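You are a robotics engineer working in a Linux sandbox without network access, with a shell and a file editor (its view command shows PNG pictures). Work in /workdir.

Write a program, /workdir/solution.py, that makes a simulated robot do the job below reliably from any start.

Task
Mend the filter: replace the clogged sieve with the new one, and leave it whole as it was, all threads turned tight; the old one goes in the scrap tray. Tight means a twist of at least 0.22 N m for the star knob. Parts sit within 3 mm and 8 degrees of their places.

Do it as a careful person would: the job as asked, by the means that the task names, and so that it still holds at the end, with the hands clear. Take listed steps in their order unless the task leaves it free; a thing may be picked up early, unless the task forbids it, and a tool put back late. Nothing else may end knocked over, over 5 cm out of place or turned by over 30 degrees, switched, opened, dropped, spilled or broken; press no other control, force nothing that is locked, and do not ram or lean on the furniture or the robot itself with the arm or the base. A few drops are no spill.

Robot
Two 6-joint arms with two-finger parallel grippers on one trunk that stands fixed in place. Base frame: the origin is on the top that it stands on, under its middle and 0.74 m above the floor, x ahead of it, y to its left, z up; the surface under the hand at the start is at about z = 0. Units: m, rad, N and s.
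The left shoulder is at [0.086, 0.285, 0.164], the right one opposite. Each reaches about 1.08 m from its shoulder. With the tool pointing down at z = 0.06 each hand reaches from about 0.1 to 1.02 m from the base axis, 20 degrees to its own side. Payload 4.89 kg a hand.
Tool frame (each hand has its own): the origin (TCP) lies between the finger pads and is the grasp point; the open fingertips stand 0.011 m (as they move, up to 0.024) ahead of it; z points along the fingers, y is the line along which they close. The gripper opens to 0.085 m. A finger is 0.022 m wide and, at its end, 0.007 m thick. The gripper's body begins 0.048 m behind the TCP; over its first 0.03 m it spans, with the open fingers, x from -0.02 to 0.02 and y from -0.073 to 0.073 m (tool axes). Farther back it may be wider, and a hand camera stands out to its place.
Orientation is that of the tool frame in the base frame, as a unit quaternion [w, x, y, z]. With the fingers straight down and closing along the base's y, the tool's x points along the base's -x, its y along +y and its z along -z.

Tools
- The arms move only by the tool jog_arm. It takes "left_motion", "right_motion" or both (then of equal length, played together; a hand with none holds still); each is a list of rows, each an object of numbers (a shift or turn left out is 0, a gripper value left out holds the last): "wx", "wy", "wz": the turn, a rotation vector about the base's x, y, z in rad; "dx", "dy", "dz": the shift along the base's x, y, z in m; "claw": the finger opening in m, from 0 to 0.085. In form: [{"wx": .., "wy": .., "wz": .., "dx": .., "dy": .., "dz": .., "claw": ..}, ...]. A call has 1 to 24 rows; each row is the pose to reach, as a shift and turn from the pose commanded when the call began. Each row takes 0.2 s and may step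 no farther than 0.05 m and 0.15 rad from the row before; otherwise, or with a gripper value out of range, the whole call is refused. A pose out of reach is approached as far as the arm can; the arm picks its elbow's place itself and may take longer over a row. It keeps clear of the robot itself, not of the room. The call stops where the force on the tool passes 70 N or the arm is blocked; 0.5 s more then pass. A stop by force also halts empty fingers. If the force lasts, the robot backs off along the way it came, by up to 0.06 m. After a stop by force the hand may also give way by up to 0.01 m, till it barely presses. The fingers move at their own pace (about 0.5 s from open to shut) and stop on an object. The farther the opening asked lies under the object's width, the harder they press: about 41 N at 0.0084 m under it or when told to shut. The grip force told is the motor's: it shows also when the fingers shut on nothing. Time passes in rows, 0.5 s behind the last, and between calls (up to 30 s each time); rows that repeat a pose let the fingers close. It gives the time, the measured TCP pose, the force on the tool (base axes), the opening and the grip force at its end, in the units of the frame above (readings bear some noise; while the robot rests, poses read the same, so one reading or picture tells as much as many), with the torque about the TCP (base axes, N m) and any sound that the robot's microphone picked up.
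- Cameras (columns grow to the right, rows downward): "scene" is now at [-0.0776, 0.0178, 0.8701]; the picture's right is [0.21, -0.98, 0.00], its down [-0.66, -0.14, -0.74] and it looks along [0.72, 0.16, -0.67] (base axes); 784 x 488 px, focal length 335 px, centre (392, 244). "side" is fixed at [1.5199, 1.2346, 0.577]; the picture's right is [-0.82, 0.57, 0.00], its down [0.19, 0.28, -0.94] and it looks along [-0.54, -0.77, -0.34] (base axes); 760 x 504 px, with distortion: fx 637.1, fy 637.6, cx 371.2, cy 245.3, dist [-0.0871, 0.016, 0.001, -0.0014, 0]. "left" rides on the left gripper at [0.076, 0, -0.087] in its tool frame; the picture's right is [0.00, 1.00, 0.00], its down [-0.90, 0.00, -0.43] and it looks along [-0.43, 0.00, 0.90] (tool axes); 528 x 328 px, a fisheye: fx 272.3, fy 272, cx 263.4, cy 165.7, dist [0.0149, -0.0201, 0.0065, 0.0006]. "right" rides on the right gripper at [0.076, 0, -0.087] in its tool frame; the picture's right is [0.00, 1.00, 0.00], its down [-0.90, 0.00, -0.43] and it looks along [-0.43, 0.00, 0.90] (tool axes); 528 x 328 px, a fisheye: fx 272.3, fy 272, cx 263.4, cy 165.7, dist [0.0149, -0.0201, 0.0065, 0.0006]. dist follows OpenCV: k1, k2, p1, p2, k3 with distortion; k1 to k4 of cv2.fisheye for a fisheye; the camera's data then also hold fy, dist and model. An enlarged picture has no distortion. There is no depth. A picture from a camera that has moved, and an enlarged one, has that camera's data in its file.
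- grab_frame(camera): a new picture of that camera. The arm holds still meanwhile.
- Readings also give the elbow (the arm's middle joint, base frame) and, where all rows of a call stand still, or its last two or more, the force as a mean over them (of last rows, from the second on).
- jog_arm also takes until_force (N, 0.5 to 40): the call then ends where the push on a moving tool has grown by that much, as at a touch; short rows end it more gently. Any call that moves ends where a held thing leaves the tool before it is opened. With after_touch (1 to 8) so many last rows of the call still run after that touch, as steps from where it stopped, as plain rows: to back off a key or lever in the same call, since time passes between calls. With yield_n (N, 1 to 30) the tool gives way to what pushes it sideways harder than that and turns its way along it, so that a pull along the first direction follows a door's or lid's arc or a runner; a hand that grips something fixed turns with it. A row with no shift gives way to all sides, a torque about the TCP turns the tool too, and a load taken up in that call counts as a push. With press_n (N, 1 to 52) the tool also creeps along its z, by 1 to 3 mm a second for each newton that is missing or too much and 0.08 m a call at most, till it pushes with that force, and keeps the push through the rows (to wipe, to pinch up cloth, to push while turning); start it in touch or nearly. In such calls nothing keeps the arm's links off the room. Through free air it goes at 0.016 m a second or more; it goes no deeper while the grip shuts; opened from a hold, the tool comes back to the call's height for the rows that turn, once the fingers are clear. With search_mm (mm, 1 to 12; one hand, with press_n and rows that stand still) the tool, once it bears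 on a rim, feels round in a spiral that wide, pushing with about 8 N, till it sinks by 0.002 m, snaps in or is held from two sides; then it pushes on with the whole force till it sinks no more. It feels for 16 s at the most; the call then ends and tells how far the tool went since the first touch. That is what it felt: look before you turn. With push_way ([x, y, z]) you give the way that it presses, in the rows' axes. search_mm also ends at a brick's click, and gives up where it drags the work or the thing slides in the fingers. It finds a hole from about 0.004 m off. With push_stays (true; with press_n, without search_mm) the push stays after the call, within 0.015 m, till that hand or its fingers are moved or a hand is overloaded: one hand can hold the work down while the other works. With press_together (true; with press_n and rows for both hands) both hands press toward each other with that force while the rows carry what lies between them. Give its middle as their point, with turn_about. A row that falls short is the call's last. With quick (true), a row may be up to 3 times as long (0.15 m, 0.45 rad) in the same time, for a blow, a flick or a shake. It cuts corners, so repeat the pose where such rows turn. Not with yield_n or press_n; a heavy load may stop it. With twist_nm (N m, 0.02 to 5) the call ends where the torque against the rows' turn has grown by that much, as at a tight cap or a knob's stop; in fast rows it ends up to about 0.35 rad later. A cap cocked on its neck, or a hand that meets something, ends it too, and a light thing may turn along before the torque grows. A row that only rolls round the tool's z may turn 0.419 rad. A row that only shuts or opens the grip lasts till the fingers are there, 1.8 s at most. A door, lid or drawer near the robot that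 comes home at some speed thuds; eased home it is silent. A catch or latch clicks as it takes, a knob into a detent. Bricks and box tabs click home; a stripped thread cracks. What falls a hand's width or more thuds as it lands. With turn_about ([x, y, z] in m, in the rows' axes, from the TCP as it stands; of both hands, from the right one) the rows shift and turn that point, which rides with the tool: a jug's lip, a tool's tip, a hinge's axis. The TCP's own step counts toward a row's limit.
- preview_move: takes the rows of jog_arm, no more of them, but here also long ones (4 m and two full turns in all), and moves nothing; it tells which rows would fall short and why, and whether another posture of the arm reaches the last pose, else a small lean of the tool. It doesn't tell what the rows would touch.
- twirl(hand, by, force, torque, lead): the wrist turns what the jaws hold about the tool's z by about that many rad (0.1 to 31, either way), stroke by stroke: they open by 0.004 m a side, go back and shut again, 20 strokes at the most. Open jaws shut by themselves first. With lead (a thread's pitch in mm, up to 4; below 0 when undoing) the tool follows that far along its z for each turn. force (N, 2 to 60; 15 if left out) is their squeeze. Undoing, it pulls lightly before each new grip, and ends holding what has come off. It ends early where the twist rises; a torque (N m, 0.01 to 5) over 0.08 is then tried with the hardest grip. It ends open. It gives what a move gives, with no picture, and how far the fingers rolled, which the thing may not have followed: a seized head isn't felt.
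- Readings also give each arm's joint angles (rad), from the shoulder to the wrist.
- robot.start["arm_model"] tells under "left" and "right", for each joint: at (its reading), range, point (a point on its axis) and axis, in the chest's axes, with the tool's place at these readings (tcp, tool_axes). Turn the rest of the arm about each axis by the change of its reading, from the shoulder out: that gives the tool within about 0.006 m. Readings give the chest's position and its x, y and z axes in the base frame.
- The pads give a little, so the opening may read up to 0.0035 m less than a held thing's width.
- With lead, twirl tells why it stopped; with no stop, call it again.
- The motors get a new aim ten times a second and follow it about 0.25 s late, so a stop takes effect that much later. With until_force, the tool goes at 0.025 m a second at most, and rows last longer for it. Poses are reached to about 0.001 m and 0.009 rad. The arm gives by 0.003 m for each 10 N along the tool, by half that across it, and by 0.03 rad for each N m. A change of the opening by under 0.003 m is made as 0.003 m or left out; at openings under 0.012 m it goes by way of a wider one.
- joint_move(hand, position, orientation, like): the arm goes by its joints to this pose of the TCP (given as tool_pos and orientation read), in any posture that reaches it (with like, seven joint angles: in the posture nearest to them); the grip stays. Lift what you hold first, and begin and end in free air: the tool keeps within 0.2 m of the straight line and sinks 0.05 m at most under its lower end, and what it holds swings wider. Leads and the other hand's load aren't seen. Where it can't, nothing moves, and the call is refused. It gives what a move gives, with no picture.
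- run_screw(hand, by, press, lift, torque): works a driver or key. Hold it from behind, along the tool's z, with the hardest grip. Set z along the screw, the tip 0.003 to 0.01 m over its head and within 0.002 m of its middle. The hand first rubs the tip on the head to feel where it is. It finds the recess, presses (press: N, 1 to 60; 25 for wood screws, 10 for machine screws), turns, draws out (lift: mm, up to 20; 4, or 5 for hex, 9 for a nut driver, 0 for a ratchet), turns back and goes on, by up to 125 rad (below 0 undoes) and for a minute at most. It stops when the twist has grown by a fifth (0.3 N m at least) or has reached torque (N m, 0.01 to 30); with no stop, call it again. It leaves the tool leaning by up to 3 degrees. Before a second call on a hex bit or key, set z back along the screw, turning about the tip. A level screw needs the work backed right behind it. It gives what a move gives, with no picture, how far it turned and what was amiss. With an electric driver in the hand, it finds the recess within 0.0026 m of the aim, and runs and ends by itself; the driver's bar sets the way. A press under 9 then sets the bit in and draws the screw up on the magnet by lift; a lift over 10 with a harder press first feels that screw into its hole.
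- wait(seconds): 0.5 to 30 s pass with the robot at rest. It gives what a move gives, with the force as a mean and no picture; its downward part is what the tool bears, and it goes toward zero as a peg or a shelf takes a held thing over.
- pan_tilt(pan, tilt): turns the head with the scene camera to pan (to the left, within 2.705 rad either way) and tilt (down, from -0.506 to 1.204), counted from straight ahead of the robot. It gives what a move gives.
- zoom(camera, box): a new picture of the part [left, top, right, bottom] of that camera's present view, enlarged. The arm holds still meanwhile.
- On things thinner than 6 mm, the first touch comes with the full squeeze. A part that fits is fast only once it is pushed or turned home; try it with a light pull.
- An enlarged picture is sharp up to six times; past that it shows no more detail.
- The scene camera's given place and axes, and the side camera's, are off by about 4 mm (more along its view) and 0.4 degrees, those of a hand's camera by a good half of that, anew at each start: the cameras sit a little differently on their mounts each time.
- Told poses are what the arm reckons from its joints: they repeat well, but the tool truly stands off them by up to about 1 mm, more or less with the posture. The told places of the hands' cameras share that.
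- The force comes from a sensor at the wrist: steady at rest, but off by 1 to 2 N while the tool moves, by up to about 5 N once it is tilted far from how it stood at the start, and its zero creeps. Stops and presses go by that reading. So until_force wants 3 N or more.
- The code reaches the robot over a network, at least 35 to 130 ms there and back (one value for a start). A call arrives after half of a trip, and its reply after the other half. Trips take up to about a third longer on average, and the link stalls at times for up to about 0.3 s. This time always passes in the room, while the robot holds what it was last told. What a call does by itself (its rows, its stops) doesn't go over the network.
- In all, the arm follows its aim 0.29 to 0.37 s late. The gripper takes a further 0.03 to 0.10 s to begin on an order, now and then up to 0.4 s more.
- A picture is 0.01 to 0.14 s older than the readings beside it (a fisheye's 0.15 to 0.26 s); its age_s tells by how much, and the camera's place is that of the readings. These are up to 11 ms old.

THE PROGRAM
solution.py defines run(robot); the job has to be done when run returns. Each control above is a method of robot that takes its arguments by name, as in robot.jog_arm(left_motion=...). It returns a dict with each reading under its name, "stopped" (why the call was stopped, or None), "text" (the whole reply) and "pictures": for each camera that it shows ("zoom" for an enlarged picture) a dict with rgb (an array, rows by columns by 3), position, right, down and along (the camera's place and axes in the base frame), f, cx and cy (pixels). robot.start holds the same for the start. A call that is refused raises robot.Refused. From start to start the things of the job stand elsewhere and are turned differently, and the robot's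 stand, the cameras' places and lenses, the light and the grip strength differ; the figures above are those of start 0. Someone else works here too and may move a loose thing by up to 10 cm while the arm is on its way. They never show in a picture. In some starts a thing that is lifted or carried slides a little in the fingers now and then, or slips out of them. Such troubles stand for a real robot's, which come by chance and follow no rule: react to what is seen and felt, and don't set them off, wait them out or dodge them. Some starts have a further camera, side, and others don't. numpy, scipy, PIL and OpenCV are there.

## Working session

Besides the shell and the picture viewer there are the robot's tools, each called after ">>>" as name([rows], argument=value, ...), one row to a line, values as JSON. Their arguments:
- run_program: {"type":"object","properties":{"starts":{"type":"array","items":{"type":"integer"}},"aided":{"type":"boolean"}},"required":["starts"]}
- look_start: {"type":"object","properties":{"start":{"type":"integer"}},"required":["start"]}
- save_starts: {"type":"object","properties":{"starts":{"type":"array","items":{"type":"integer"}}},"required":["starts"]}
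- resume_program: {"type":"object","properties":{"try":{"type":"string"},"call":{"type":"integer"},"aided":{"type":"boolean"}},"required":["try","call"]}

Start 0 reads:
t: 0.0
left_tool_pos: [0.6014, 0.3892, 0.3216]
left_orientation: [0.0, 0.0, 1.0, 0.0]
left_ft_force: [-0.2, -0.1, 0.1]
left_moment: [0.0, -0.04, 0.01]
left_finger_gap: 0.0852
left_grasp_force: 0.0
left_joint angles: [-0.192, 0.08, 0.0, 1.552, 1.632, 1.571, -0.192]
left_elbow: [0.0953, 0.4199, 0.5879]
right_tool_pos: [0.5585, -0.0551, 0.351]
right_orientation: [0.001, 0.0, 1.0, 0.0]
right_ft_force: [0.2, 0.2, -0.1]
right_moment: [-0.03, 0.02, 0.0]
right_finger_gap: 0.0852
right_grasp_force: 0.1
right_joint angles: [0.414, 0.265, 0.0, 1.258, 1.524, 1.571, 0.414]
right_elbow: [0.1591, -0.369, 0.5741]
chest position: [-0.0001, 0.0002, 0.1641]
chest axes: [[1.0, 0.0, 0.0], [0.0, 1.0, 0.0], [0.0, 0.0, 1.0]]
head pan, tilt: [0.213, 0.737]
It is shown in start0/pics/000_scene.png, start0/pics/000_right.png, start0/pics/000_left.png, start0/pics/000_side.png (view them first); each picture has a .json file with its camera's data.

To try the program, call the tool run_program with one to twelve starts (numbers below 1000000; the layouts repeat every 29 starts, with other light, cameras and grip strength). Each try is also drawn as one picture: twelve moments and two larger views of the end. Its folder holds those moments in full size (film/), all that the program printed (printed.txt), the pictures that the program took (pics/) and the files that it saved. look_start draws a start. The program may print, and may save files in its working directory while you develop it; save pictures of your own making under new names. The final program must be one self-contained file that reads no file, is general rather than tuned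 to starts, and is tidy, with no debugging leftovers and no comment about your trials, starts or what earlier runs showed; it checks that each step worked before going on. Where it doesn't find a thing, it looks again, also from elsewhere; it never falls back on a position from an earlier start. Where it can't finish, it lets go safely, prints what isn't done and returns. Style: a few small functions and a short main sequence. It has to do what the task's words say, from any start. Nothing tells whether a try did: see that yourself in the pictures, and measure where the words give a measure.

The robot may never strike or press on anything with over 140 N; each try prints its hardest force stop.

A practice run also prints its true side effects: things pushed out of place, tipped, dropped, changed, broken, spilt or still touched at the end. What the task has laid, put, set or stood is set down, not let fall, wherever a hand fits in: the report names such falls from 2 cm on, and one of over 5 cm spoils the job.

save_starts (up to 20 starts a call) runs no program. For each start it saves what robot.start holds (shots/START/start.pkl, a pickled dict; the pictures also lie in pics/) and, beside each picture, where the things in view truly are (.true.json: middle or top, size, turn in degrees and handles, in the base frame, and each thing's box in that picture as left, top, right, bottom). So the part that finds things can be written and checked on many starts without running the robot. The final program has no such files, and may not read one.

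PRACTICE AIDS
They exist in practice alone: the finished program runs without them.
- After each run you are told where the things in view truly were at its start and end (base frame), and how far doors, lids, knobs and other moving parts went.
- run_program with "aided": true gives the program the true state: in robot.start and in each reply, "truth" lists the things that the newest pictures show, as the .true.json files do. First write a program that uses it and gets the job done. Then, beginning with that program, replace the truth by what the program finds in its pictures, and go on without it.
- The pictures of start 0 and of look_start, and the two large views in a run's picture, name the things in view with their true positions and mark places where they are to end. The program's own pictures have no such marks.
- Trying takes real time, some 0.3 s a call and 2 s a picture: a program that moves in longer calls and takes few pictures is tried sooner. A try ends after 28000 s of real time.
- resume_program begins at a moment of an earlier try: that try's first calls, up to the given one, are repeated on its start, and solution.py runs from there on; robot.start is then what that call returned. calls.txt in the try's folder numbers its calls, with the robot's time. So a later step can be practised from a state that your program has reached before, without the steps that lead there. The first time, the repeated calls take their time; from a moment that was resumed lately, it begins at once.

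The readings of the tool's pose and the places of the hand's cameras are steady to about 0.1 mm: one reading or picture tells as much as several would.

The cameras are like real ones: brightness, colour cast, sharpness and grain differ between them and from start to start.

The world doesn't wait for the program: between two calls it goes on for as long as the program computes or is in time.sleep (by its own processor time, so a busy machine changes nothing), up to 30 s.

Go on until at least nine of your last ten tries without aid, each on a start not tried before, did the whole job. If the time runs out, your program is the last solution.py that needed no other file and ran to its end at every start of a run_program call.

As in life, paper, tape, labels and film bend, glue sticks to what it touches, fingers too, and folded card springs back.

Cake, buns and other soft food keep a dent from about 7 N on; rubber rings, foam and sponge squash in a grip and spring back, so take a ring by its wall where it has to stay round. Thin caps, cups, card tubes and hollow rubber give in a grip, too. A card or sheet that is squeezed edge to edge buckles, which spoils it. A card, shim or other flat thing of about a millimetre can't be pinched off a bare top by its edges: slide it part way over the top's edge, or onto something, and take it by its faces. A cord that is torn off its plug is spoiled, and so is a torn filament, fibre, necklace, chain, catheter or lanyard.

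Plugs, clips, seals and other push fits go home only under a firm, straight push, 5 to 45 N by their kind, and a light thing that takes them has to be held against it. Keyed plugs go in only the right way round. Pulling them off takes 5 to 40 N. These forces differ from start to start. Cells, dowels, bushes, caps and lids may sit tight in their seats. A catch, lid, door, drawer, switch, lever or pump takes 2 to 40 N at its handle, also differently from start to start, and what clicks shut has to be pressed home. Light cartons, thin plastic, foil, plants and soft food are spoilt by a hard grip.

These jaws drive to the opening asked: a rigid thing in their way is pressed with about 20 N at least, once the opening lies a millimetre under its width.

```bash
cd /workdir; ls -laR . | head -50; for f in start0/pics/*.json; do echo $f; cat $f; echo; done; nproc; free -g; python3 -c "import cv2, scipy, numpy; print(cv2.__version__, scipy.__version__, numpy.__version__)"
```

```text
.:
total 16
drwxr-xr-x  4 agent agent 4096 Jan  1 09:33 .
drwxr-xr-x 22 root  root  4096 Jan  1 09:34 ..
drwxr-xr-x  2 agent agent 4096 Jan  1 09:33 pics
drwxr-xr-x  3 agent agent 4096 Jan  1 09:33 start0

./pics:
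total 8
drwxr-xr-x 2 agent agent 4096 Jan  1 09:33 .
drwxr-xr-x 4 agent agent 4096 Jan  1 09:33 ..

./start0:
total 12
drwxr-xr-x 3 agent agent 4096 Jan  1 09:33 .
drwxr-xr-x 4 agent agent 4096 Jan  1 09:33 ..
drwxr-xr-x 2 agent agent 4096 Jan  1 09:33 pics

./start0/pics:
total 1592
drwxr-xr-x 2 agent agent   4096 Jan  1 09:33 .
drwxr-xr-x 3 agent agent   4096 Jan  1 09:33 ..
-rw-r--r-- 1 agent agent    273 Jan  1  1970 000_left.json
-rw-r--r-- 1 agent agent 253668 Jan  1  1970 000_left.png
-rw-r--r-- 1 agent agent    269 Jan  1  1970 000_right.json
-rw-r--r-- 1 agent agent 245469 Jan  1  1970 000_right.png
-rw-r--r-- 1 agent agent    199 Jan  1  1970 000_scene.json
-rw-r--r-- 1 agent agent 611662 Jan  1  1970 000_scene.png
-rw-r--r-- 1 agent agent    273 Jan  1  1970 000_side.json
-rw-r--r-- 1 agent agent 489398 Jan  1  1970 000_side.png
start0/pics/000_left.json
{"position": [0.5279, 0.3892, 0.4091], "right": [0.0004, 1.0, -0.0004], "down": [0.9021, -0.0002, 0.4315], "along": [0.4315, -0.0005, -0.9021], "f": 272.3, "cx": 263.4, "cy": 165.7, "fy": 272.0, "dist": [0.0149, -0.0201, 0.0065, 0.0006], "model": "fisheye", "age_s": 0.164}
start0/pics/000_right.json
{"position": [0.4834, -0.0556, 0.4384], "right": [0.0, 1.0, 0.0002], "down": [0.9018, -0.0001, 0.4321], "along": [0.4321, 0.0002, -0.9018], "f": 272.3, "cx": 263.4, "cy": 165.7, "fy": 272.0, "dist": [0.0149, -0.0201, 0.0065, 0.0006], "model": "fisheye", "age_s": 0.186}
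start0/pics/000_scene.json
{"position": [-0.0776, 0.0178, 0.8701], "right": [0.2114, -0.9774, 0.0], "down": [-0.6571, -0.1421, -0.7402], "along": [0.7235, 0.1565, -0.6723], "f": 334.6, "cx": 392.0, "cy": 244.0, "age_s": 0.138}
start0/pics/000_side.json
{"position": [1.5199, 1.2346, 0.577], "right": [-0.8217, 0.5699, 0.0], "down": [0.1936, 0.2791, -0.9406], "along": [-0.536, -0.7729, -0.3396], "f": 637.1, "cx": 371.2, "cy": 245.3, "fy": 637.6, "dist": [-0.0871, 0.016, 0.001, -0.0014, 0], "model": "radial", "age_s": 0.137}
2
               total        used        free      shared  buff/cache   available
Mem:               3           0           3           0           0           3
Swap:              0           0           0
4.12.0 1.16.1 2.3.5
```

View /workdir/start0/pics/000_scene.png

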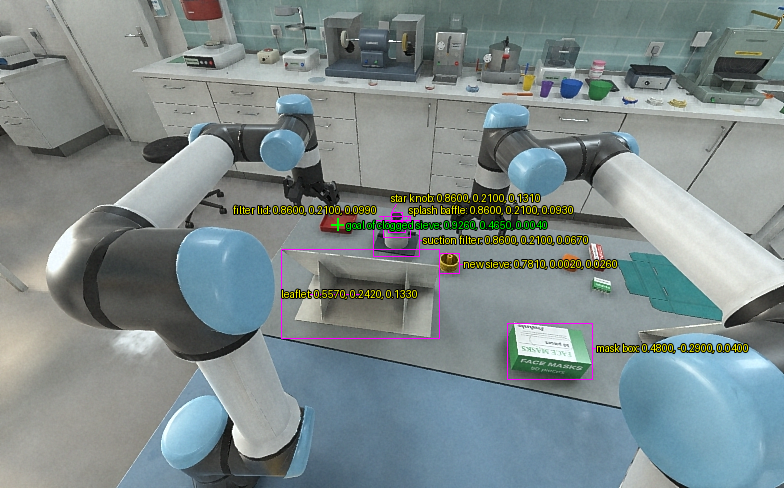

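View /workdir/start0/pics/000_right.png

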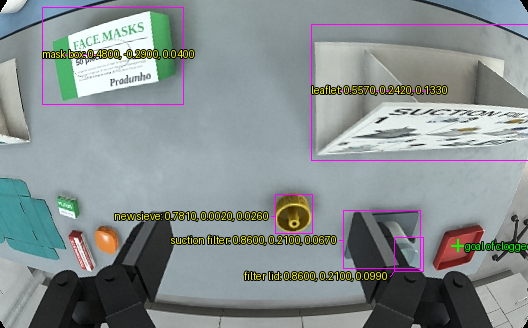

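View /workdir/start0/pics/000_left.png

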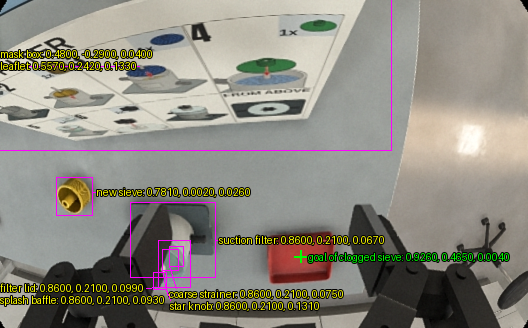

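View /workdir/start0/pics/000_side.png

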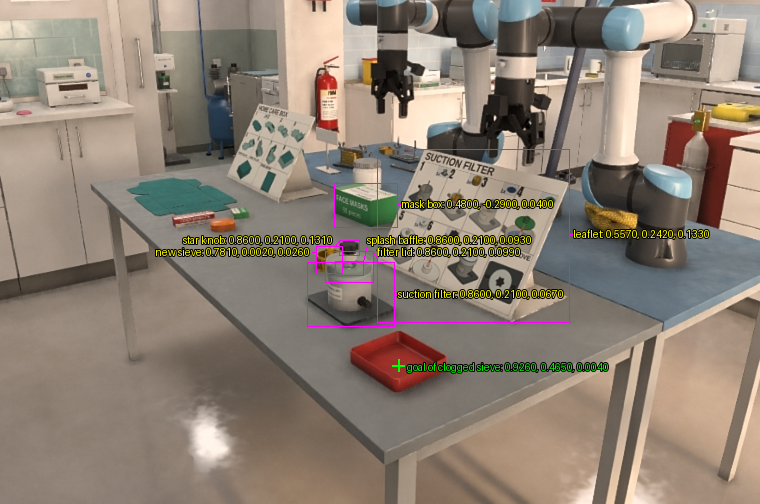

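>>> save_starts(starts=[0,1,2,3,4,5,6,7,8,9,10,11,12,13,14,15,16,17,18,19])

```text
shots/0: start.pkl, pics/000_scene.true.json, pics/000_right.true.json, pics/000_left.true.json, pics/000_side.true.json
shots/1: start.pkl, pics/000_scene.true.json, pics/000_right.true.json, pics/000_left.true.json, pics/000_side.true.json
shots/2: start.pkl, pics/000_scene.true.json, pics/000_right.true.json, pics/000_left.true.json, pics/000_side.true.json
shots/3: start.pkl, pics/000_scene.true.json, pics/000_right.true.json, pics/000_left.true.json, pics/000_side.true.json
shots/4: start.pkl, pics/000_scene.true.json, pics/000_right.true.json, pics/000_left.true.json, pics/000_side.true.json
shots/5: start.pkl, pics/000_scene.true.json, pics/000_right.true.json, pics/000_left.true.json, pics/000_side.true.json
shots/6: start.pkl, pics/000_scene.true.json, pics/000_right.true.json, pics/000_left.true.json, pics/000_side.true.json
shots/7: start.pkl, pics/000_scene.true.json, pics/000_right.true.json, pics/000_left.true.json, pics/000_side.true.json
shots/8: start.pkl, pics/000_scene.true.json, pics/000_right.true.json, pics/000_left.true.json, pics/000_side.true.json
shots/9: start.pkl, pics/000_scene.true.json, pics/000_right.true.json, pics/000_left.true.json, pics/000_side.true.json
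shots/10: start.pkl, pics/000_scene.true.json, pics/000_right.true.json, pics/000_left.true.json, pics/000_side.true.json
shots/11: start.pkl, pics/000_scene.true.json, pics/000_right.true.json, pics/000_left.true.json, pics/000_side.true.json
shots/12: start.pkl, pics/000_scene.true.json, pics/000_right.true.json, pics/000_left.true.json, pics/000_side.true.json
shots/13: start.pkl, pics/000_scene.true.json, pics/000_right.true.json, pics/000_left.true.json, pics/000_side.true.json
shots/14: start.pkl, pics/000_scene.true.json, pics/000_right.true.json, pics/000_left.true.json, pics/000_side.true.json
shots/15: start.pkl, pics/000_scene.true.json, pics/000_right.true.json, pics/000_left.true.json, pics/000_side.true.json
shots/16: start.pkl, pics/000_scene.true.json, pics/000_right.true.json, pics/000_left.true.json, pics/000_side.true.json
shots/17: start.pkl, pics/000_scene.true.json, pics/000_right.true.json, pics/000_left.true.json, pics/000_side.true.json
shots/18: start.pkl, pics/000_scene.true.json, pics/000_right.true.json, pics/000_left.true.json, pics/000_side.true.json
shots/19: start.pkl, pics/000_scene.true.json, pics/000_right.true.json, pics/000_left.true.json, pics/000_side.true.json
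```

>>> save_starts(starts=[20,21,22,23,24,25,26,27,28])

```text
shots/20: start.pkl, pics/000_scene.true.json, pics/000_right.true.json, pics/000_left.true.json, pics/000_side.true.json
shots/21: start.pkl, pics/000_scene.true.json, pics/000_right.true.json, pics/000_left.true.json, pics/000_side.true.json
shots/22: start.pkl, pics/000_scene.true.json, pics/000_right.true.json, pics/000_left.true.json, pics/000_side.true.json
shots/23: start.pkl, pics/000_scene.true.json, pics/000_right.true.json, pics/000_left.true.json, pics/000_side.true.json
shots/24: start.pkl, pics/000_scene.true.json, pics/000_right.true.json, pics/000_left.true.json, pics/000_side.true.json
shots/25: start.pkl, pics/000_scene.true.json, pics/000_right.true.json, pics/000_left.true.json, pics/000_side.true.json
shots/26: start.pkl, pics/000_scene.true.json, pics/000_right.true.json, pics/000_left.true.json, pics/000_side.true.json
shots/27: start.pkl, pics/000_scene.true.json, pics/000_right.true.json, pics/000_left.true.json, pics/000_side.true.json
shots/28: start.pkl, pics/000_scene.true.json, pics/000_right.true.json, pics/000_left.true.json, pics/000_side.true.json
```

```bash
cd /workdir; ls shots/0 shots/0/pics; cat shots/0/pics/000_scene.true.json; echo; cat shots/0/pics/000_left.true.json; echo; python3 -c "
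import pickle
s=pickle.load(open('shots/0/start.pkl','rb'))
for k,v in s.items():
    if k=='pictures':
        for c,p in v.items(): print(c,{a:(b.shape if a=='rgb' else b) for a,b in p.items()})
    else: print(repr(k),v)
"
```

```text
shots/0:
pics
start.pkl

shots/0/pics:
000_left.json
000_left.png
000_left.true.json
000_right.json
000_right.png
000_right.true.json
000_scene.json
000_scene.png
000_scene.true.json
000_side.json
000_side.png
000_side.true.json
{"time_s": 0.0, "things": [{"name": "new sieve", "centre": [0.781, 0.002, 0.026], "size": [0.066, 0.066, 0.052], "yaw": 71.0, "tilt": 0, "foot_top_z": [0.0, 0.052], "box": [439, 253, 459, 273]}, {"name": "coarse strainer", "centre": [0.86, 0.21, 0.075], "size": [0.078, 0.078, 0.018], "yaw": 90.0, "tilt": 0, "foot_top_z": [0.066, 0.084]}, {"name": "splash baffle", "centre": [0.86, 0.21, 0.093], "size": [0.06, 0.06, 0.018], "yaw": 90.0, "tilt": 0, "foot_top_z": [0.084, 0.102], "box": [388, 222, 405, 232]}, {"name": "filter lid", "centre": [0.86, 0.21, 0.099], "size": [0.098, 0.098, 0.042], "yaw": 90.0, "tilt": 0, "foot_top_z": [0.078, 0.12], "box": [383, 216, 410, 237]}, {"name": "star knob", "centre": [0.86, 0.21, 0.131], "size": [0.041, 0.036, 0.021], "yaw": 90.0, "tilt": 0, "foot_top_z": [0.12, 0.141], "box": [391, 212, 402, 221]}, {"name": "scrap tray", "top": [0.926, 0.465, 0.004], "size": [0.124, 0.114], "yaw": 94.0}, {"name": "leaflet", "centre": [0.557, 0.242, 0.133], "size": [0.42, 0.193, 0.265], "yaw": 94.0, "tilt": 0, "foot_top_z": [0.0, 0.265], "box": [281, 249, 439, 338]}, {"name": "mask box", "centre": [0.48, -0.29, 0.04], "size": [0.18, 0.1, 0.08], "yaw": 94.0, "tilt": 0, "foot_top_z": [0.0, 0.08], "box": [507, 323, 592, 379]}, {"name": "suction filter", "centre": [0.86, 0.21, 0.067], "size": [0.16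, 0.124, 0.134], "yaw": 90.0, "tilt": 0, "foot_top_z": [0.0, 0.134], "box": [373, 220, 419, 256]}]}
{"time_s": 0.0, "things": [{"name": "new sieve", "centre": [0.781, 0.002, 0.026], "size": [0.066, 0.066, 0.052], "yaw": 71.0, "tilt": 0, "foot_top_z": [0.0, 0.052], "box": [56, 177, 92, 215]}, {"name": "coarse strainer", "centre": [0.86, 0.21, 0.075], "size": [0.078, 0.078, 0.018], "yaw": 90.0, "tilt": 0, "foot_top_z": [0.066, 0.084], "box": [169, 246, 183, 266]}, {"name": "splash baffle", "centre": [0.86, 0.21, 0.093], "size": [0.06, 0.06, 0.018], "yaw": 90.0, "tilt": 0, "foot_top_z": [0.084, 0.102], "box": [162, 249, 178, 270]}, {"name": "filter lid", "centre": [0.86, 0.21, 0.099], "size": [0.098, 0.098, 0.042], "yaw": 90.0, "tilt": 0, "foot_top_z": [0.078, 0.12], "box": [158, 240, 190, 287]}, {"name": "star knob", "centre": [0.86, 0.21, 0.131], "size": [0.041, 0.036, 0.021], "yaw": 90.0, "tilt": 0, "foot_top_z": [0.12, 0.141], "box": [153, 272, 166, 289]}, {"name": "scrap tray", "top": [0.926, 0.465, 0.004], "size": [0.124, 0.114], "yaw": 94.0}, {"name": "leaflet", "centre": [0.557, 0.242, 0.133], "size": [0.42, 0.193, 0.265], "yaw": 94.0, "tilt": 0, "foot_top_z": [0.0, 0.265], "box": [-46, -19, 391, 150]}, {"name": "mask box", "centre": [0.48, -0.29, 0.04], "size": [0.18, 0.1, 0.08], "yaw": 94.0, "tilt": 0, "foot_top_z": [0.0, 0.08], "box": [-37, 30, -2, 77]}, {"name": "suction filter", "centre": [0.86, 0.21, 0.067], "size": [0.16, 0.124, 0.134], "yaw": 90.0, "tilt": 0, "foot_top_z": [0.0, 0.134], "box": [130, 202, 215, 277]}]}
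'stopped' None
'text' t: 0.0
left_tool_pos: [0.6014, 0.3892, 0.3216]
left_orientation: [0.0, 0.0, 1.0, 0.0]
left_ft_force: [-0.2, -0.1, 0.1]
left_moment: [0.0, -0.04, 0.01]
left_finger_gap: 0.0852
left_grasp_force: 0.0
left_joint angles: [-0.192, 0.08, 0.0, 1.552, 1.632, 1.571, -0.192]
left_elbow: [0.0953, 0.4199, 0.5879]
right_tool_pos: [0.5585, -0.0551, 0.351]
right_orientation: [0.001, 0.0, 1.0, 0.0]
right_ft_force: [0.2, 0.2, -0.1]
right_moment: [-0.03, 0.02, 0.0]
right_finger_gap: 0.0852
right_grasp_force: 0.1
right_joint angles: [0.414, 0.265, 0.0, 1.258, 1.524, 1.571, 0.414]
right_elbow: [0.1591, -0.369, 0.5741]
chest position: [-0.0001, 0.0002, 0.1641]
chest axes: [[1.0, 0.0, 0.0], [0.0, 1.0, 0.0], [0.0, 0.0, 1.0]]
head pan, tilt: [0.213, 0.737]
't' 0.0
'left_tool_pos' [0.6014, 0.3892, 0.3216]
'left_orientation' [0.0, 0.0, 1.0, 0.0]
'left_ft_force' [-0.2, -0.1, 0.1]
'left_moment' [0.0, -0.04, 0.01]
'left_finger_gap' 0.0852
'left_grasp_force' 0.0
'left_joint angles' [-0.192, 0.08, 0.0, 1.552, 1.632, 1.571, -0.192]
'left_elbow' [0.0953, 0.4199, 0.5879]
'right_tool_pos' [0.5585, -0.0551, 0.351]
'right_orientation' [0.001, 0.0, 1.0, 0.0]
'right_ft_force' [0.2, 0.2, -0.1]
'right_moment' [-0.03, 0.02, 0.0]
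'right_finger_gap' 0.0852
'right_grasp_force' 0.1
'right_joint angles' [0.414, 0.265, 0.0, 1.258, 1.524, 1.571, 0.414]
'right_elbow' [0.1591, -0.369, 0.5741]
'chest position' [-0.0001, 0.0002, 0.1641]
'chest axes' [[1.0, 0.0, 0.0], [0.0, 1.0, 0.0], [0.0, 0.0, 1.0]]
'head pan, tilt' [0.213, 0.737]
scene {'position': array([-0.0776,  0.0178,  0.8701]), 'right': array([ 0.2114, -0.9774,  0.    ]), 'down': array([-0.6571, -0.1421, -0.7402]), 'along': array([ 0.7235,  0.1565, -0.6723]), 'f': 334.6, 'cx': 392.0, 'cy': 244.0, 'age_s': 0.138, 'rgb': (488, 784, 3)}
right {'position': array([ 0.4834, -0.0556,  0.4384]), 'right': array([0.e+00, 1.e+00, 2.e-04]), 'down': array([ 9.018e-01, -1.000e-04,  4.321e-01]), 'along': array([ 4.321e-01,  2.000e-04, -9.018e-01]), 'f': 272.3, 'cx': 263.4, 'cy': 165.7, 'fy': 272.0, 'dist': array([ 0.0149, -0.0201,  0.0065,  0.0006]), 'model': 'fisheye', 'age_s': 0.186, 'rgb': (328, 528, 3)}
left {'position': array([0.5279, 0.3892, 0.4091]), 'right': array([ 4.e-04,  1.e+00, -4.e-04]), 'down': array([ 9.021e-01, -2.000e-04,  4.315e-01]), 'along': array([ 4.315e-01, -5.000e-04, -9.021e-01]), 'f': 272.3, 'cx': 263.4, 'cy': 165.7, 'fy': 272.0, 'dist': array([ 0.0149, -0.0201,  0.0065,  0.0006]), 'model': 'fisheye', 'age_s': 0.164, 'rgb': (328, 528, 3)}
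side {'position': array([1.5199, 1.2346, 0.577 ]), 'right': array([-0.8217,  0.5699,  0.    ]), 'down': array([ 0.1936,  0.2791, -0.9406]), 'along': array([-0.536 , -0.7729, -0.3396]), 'f': 637.1, 'cx': 371.2, 'cy': 245.3, 'fy': 637.6, 'dist': array([-0.0871,  0.016 ,  0.001 , -0.0014,  0.    ]), 'model': 'radial', 'age_s': 0.137, 'rgb': (504, 760, 3)}
'arm_model' {'left': {'at': [-0.19268, 0.08063, 0.00017, 1.55142, 1.63241, 1.57045, -0.19286], 'range': [[-2.96706, 2.96706], [-1.65806, 1.95477], [0.0, 0.0], [0.03491, 2.86234], [-1.15192, 4.76475], [-2.96706, 2.96706], [-3.05433, 3.05433]], 'point': [[0.06, 0.42, 0.0], [0.0864, 0.2846, 0.0], [0.0864, 0.2846, 0.0], [0.095, 0.4197, 0.4237], [0.479, 0.4946, 0.3996], [0.5033, 0.3699, 0.3996], [0.6015, 0.389, 0.2996]], 'axis': [[0.0, 0.0, -1.0], [-0.1914, 0.9815, 0.0], [0.0, 0.0, 0.0], [-0.1914, 0.9815, 0.0], [0.1914, -0.9815, 0.0], [0.9815, 0.1914, 0.0003], [-0.0003, 0.0004, 1.0]], 'slides': [False, False, False, False, False, False, False], 'tcp': [0.6015, 0.389, 0.1576], 'tool_axes': [[-1.0, 0.0002, -0.0003], [0.0002, 1.0, -0.0004], [0.0003, -0.0004, -1.0]]}, 'right': {'at': [0.41364, 0.26477, 0.0, 1.25821, 1.5242, 1.5708, 0.41312], 'range': [[-2.96706, 2.96706], [-1.65806, 1.95477], [0.0, 0.0], [0.03491, 2.86234], [-1.15192, 4.76475], [-2.96706, 2.96706], [-3.05433, 3.05433]], 'point': [[0.06, -0.42, 0.0], [0.0045, -0.2936, 0.0], [0.0045, -0.2936, 0.0], [0.159, -0.3689, 0.4102], [0.5176, -0.2115, 0.429], [0.4665, -0.0953, 0.429], [0.5582, -0.055, 0.3291]], 'axis': [[0.0, 0.0, 1.0], [-0.4019, 0.9157, 0.0], [0.0, 0.0, 0.0], [-0.4019, 0.9157, 0.0], [0.4019, -0.9157, 0.0], [-0.9157, -0.4019, -0.0012], [0.0011, 0.0005, -1.0]], 'slides': [False, False, False, False, False, False, False], 'tcp': [0.5583, -0.0549, 0.187], 'tool_axes':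 [[-1.0, -0.0004, -0.0011], [-0.0004, 1.0, 0.0005], [0.0011, 0.0005, -1.0]]}}
```

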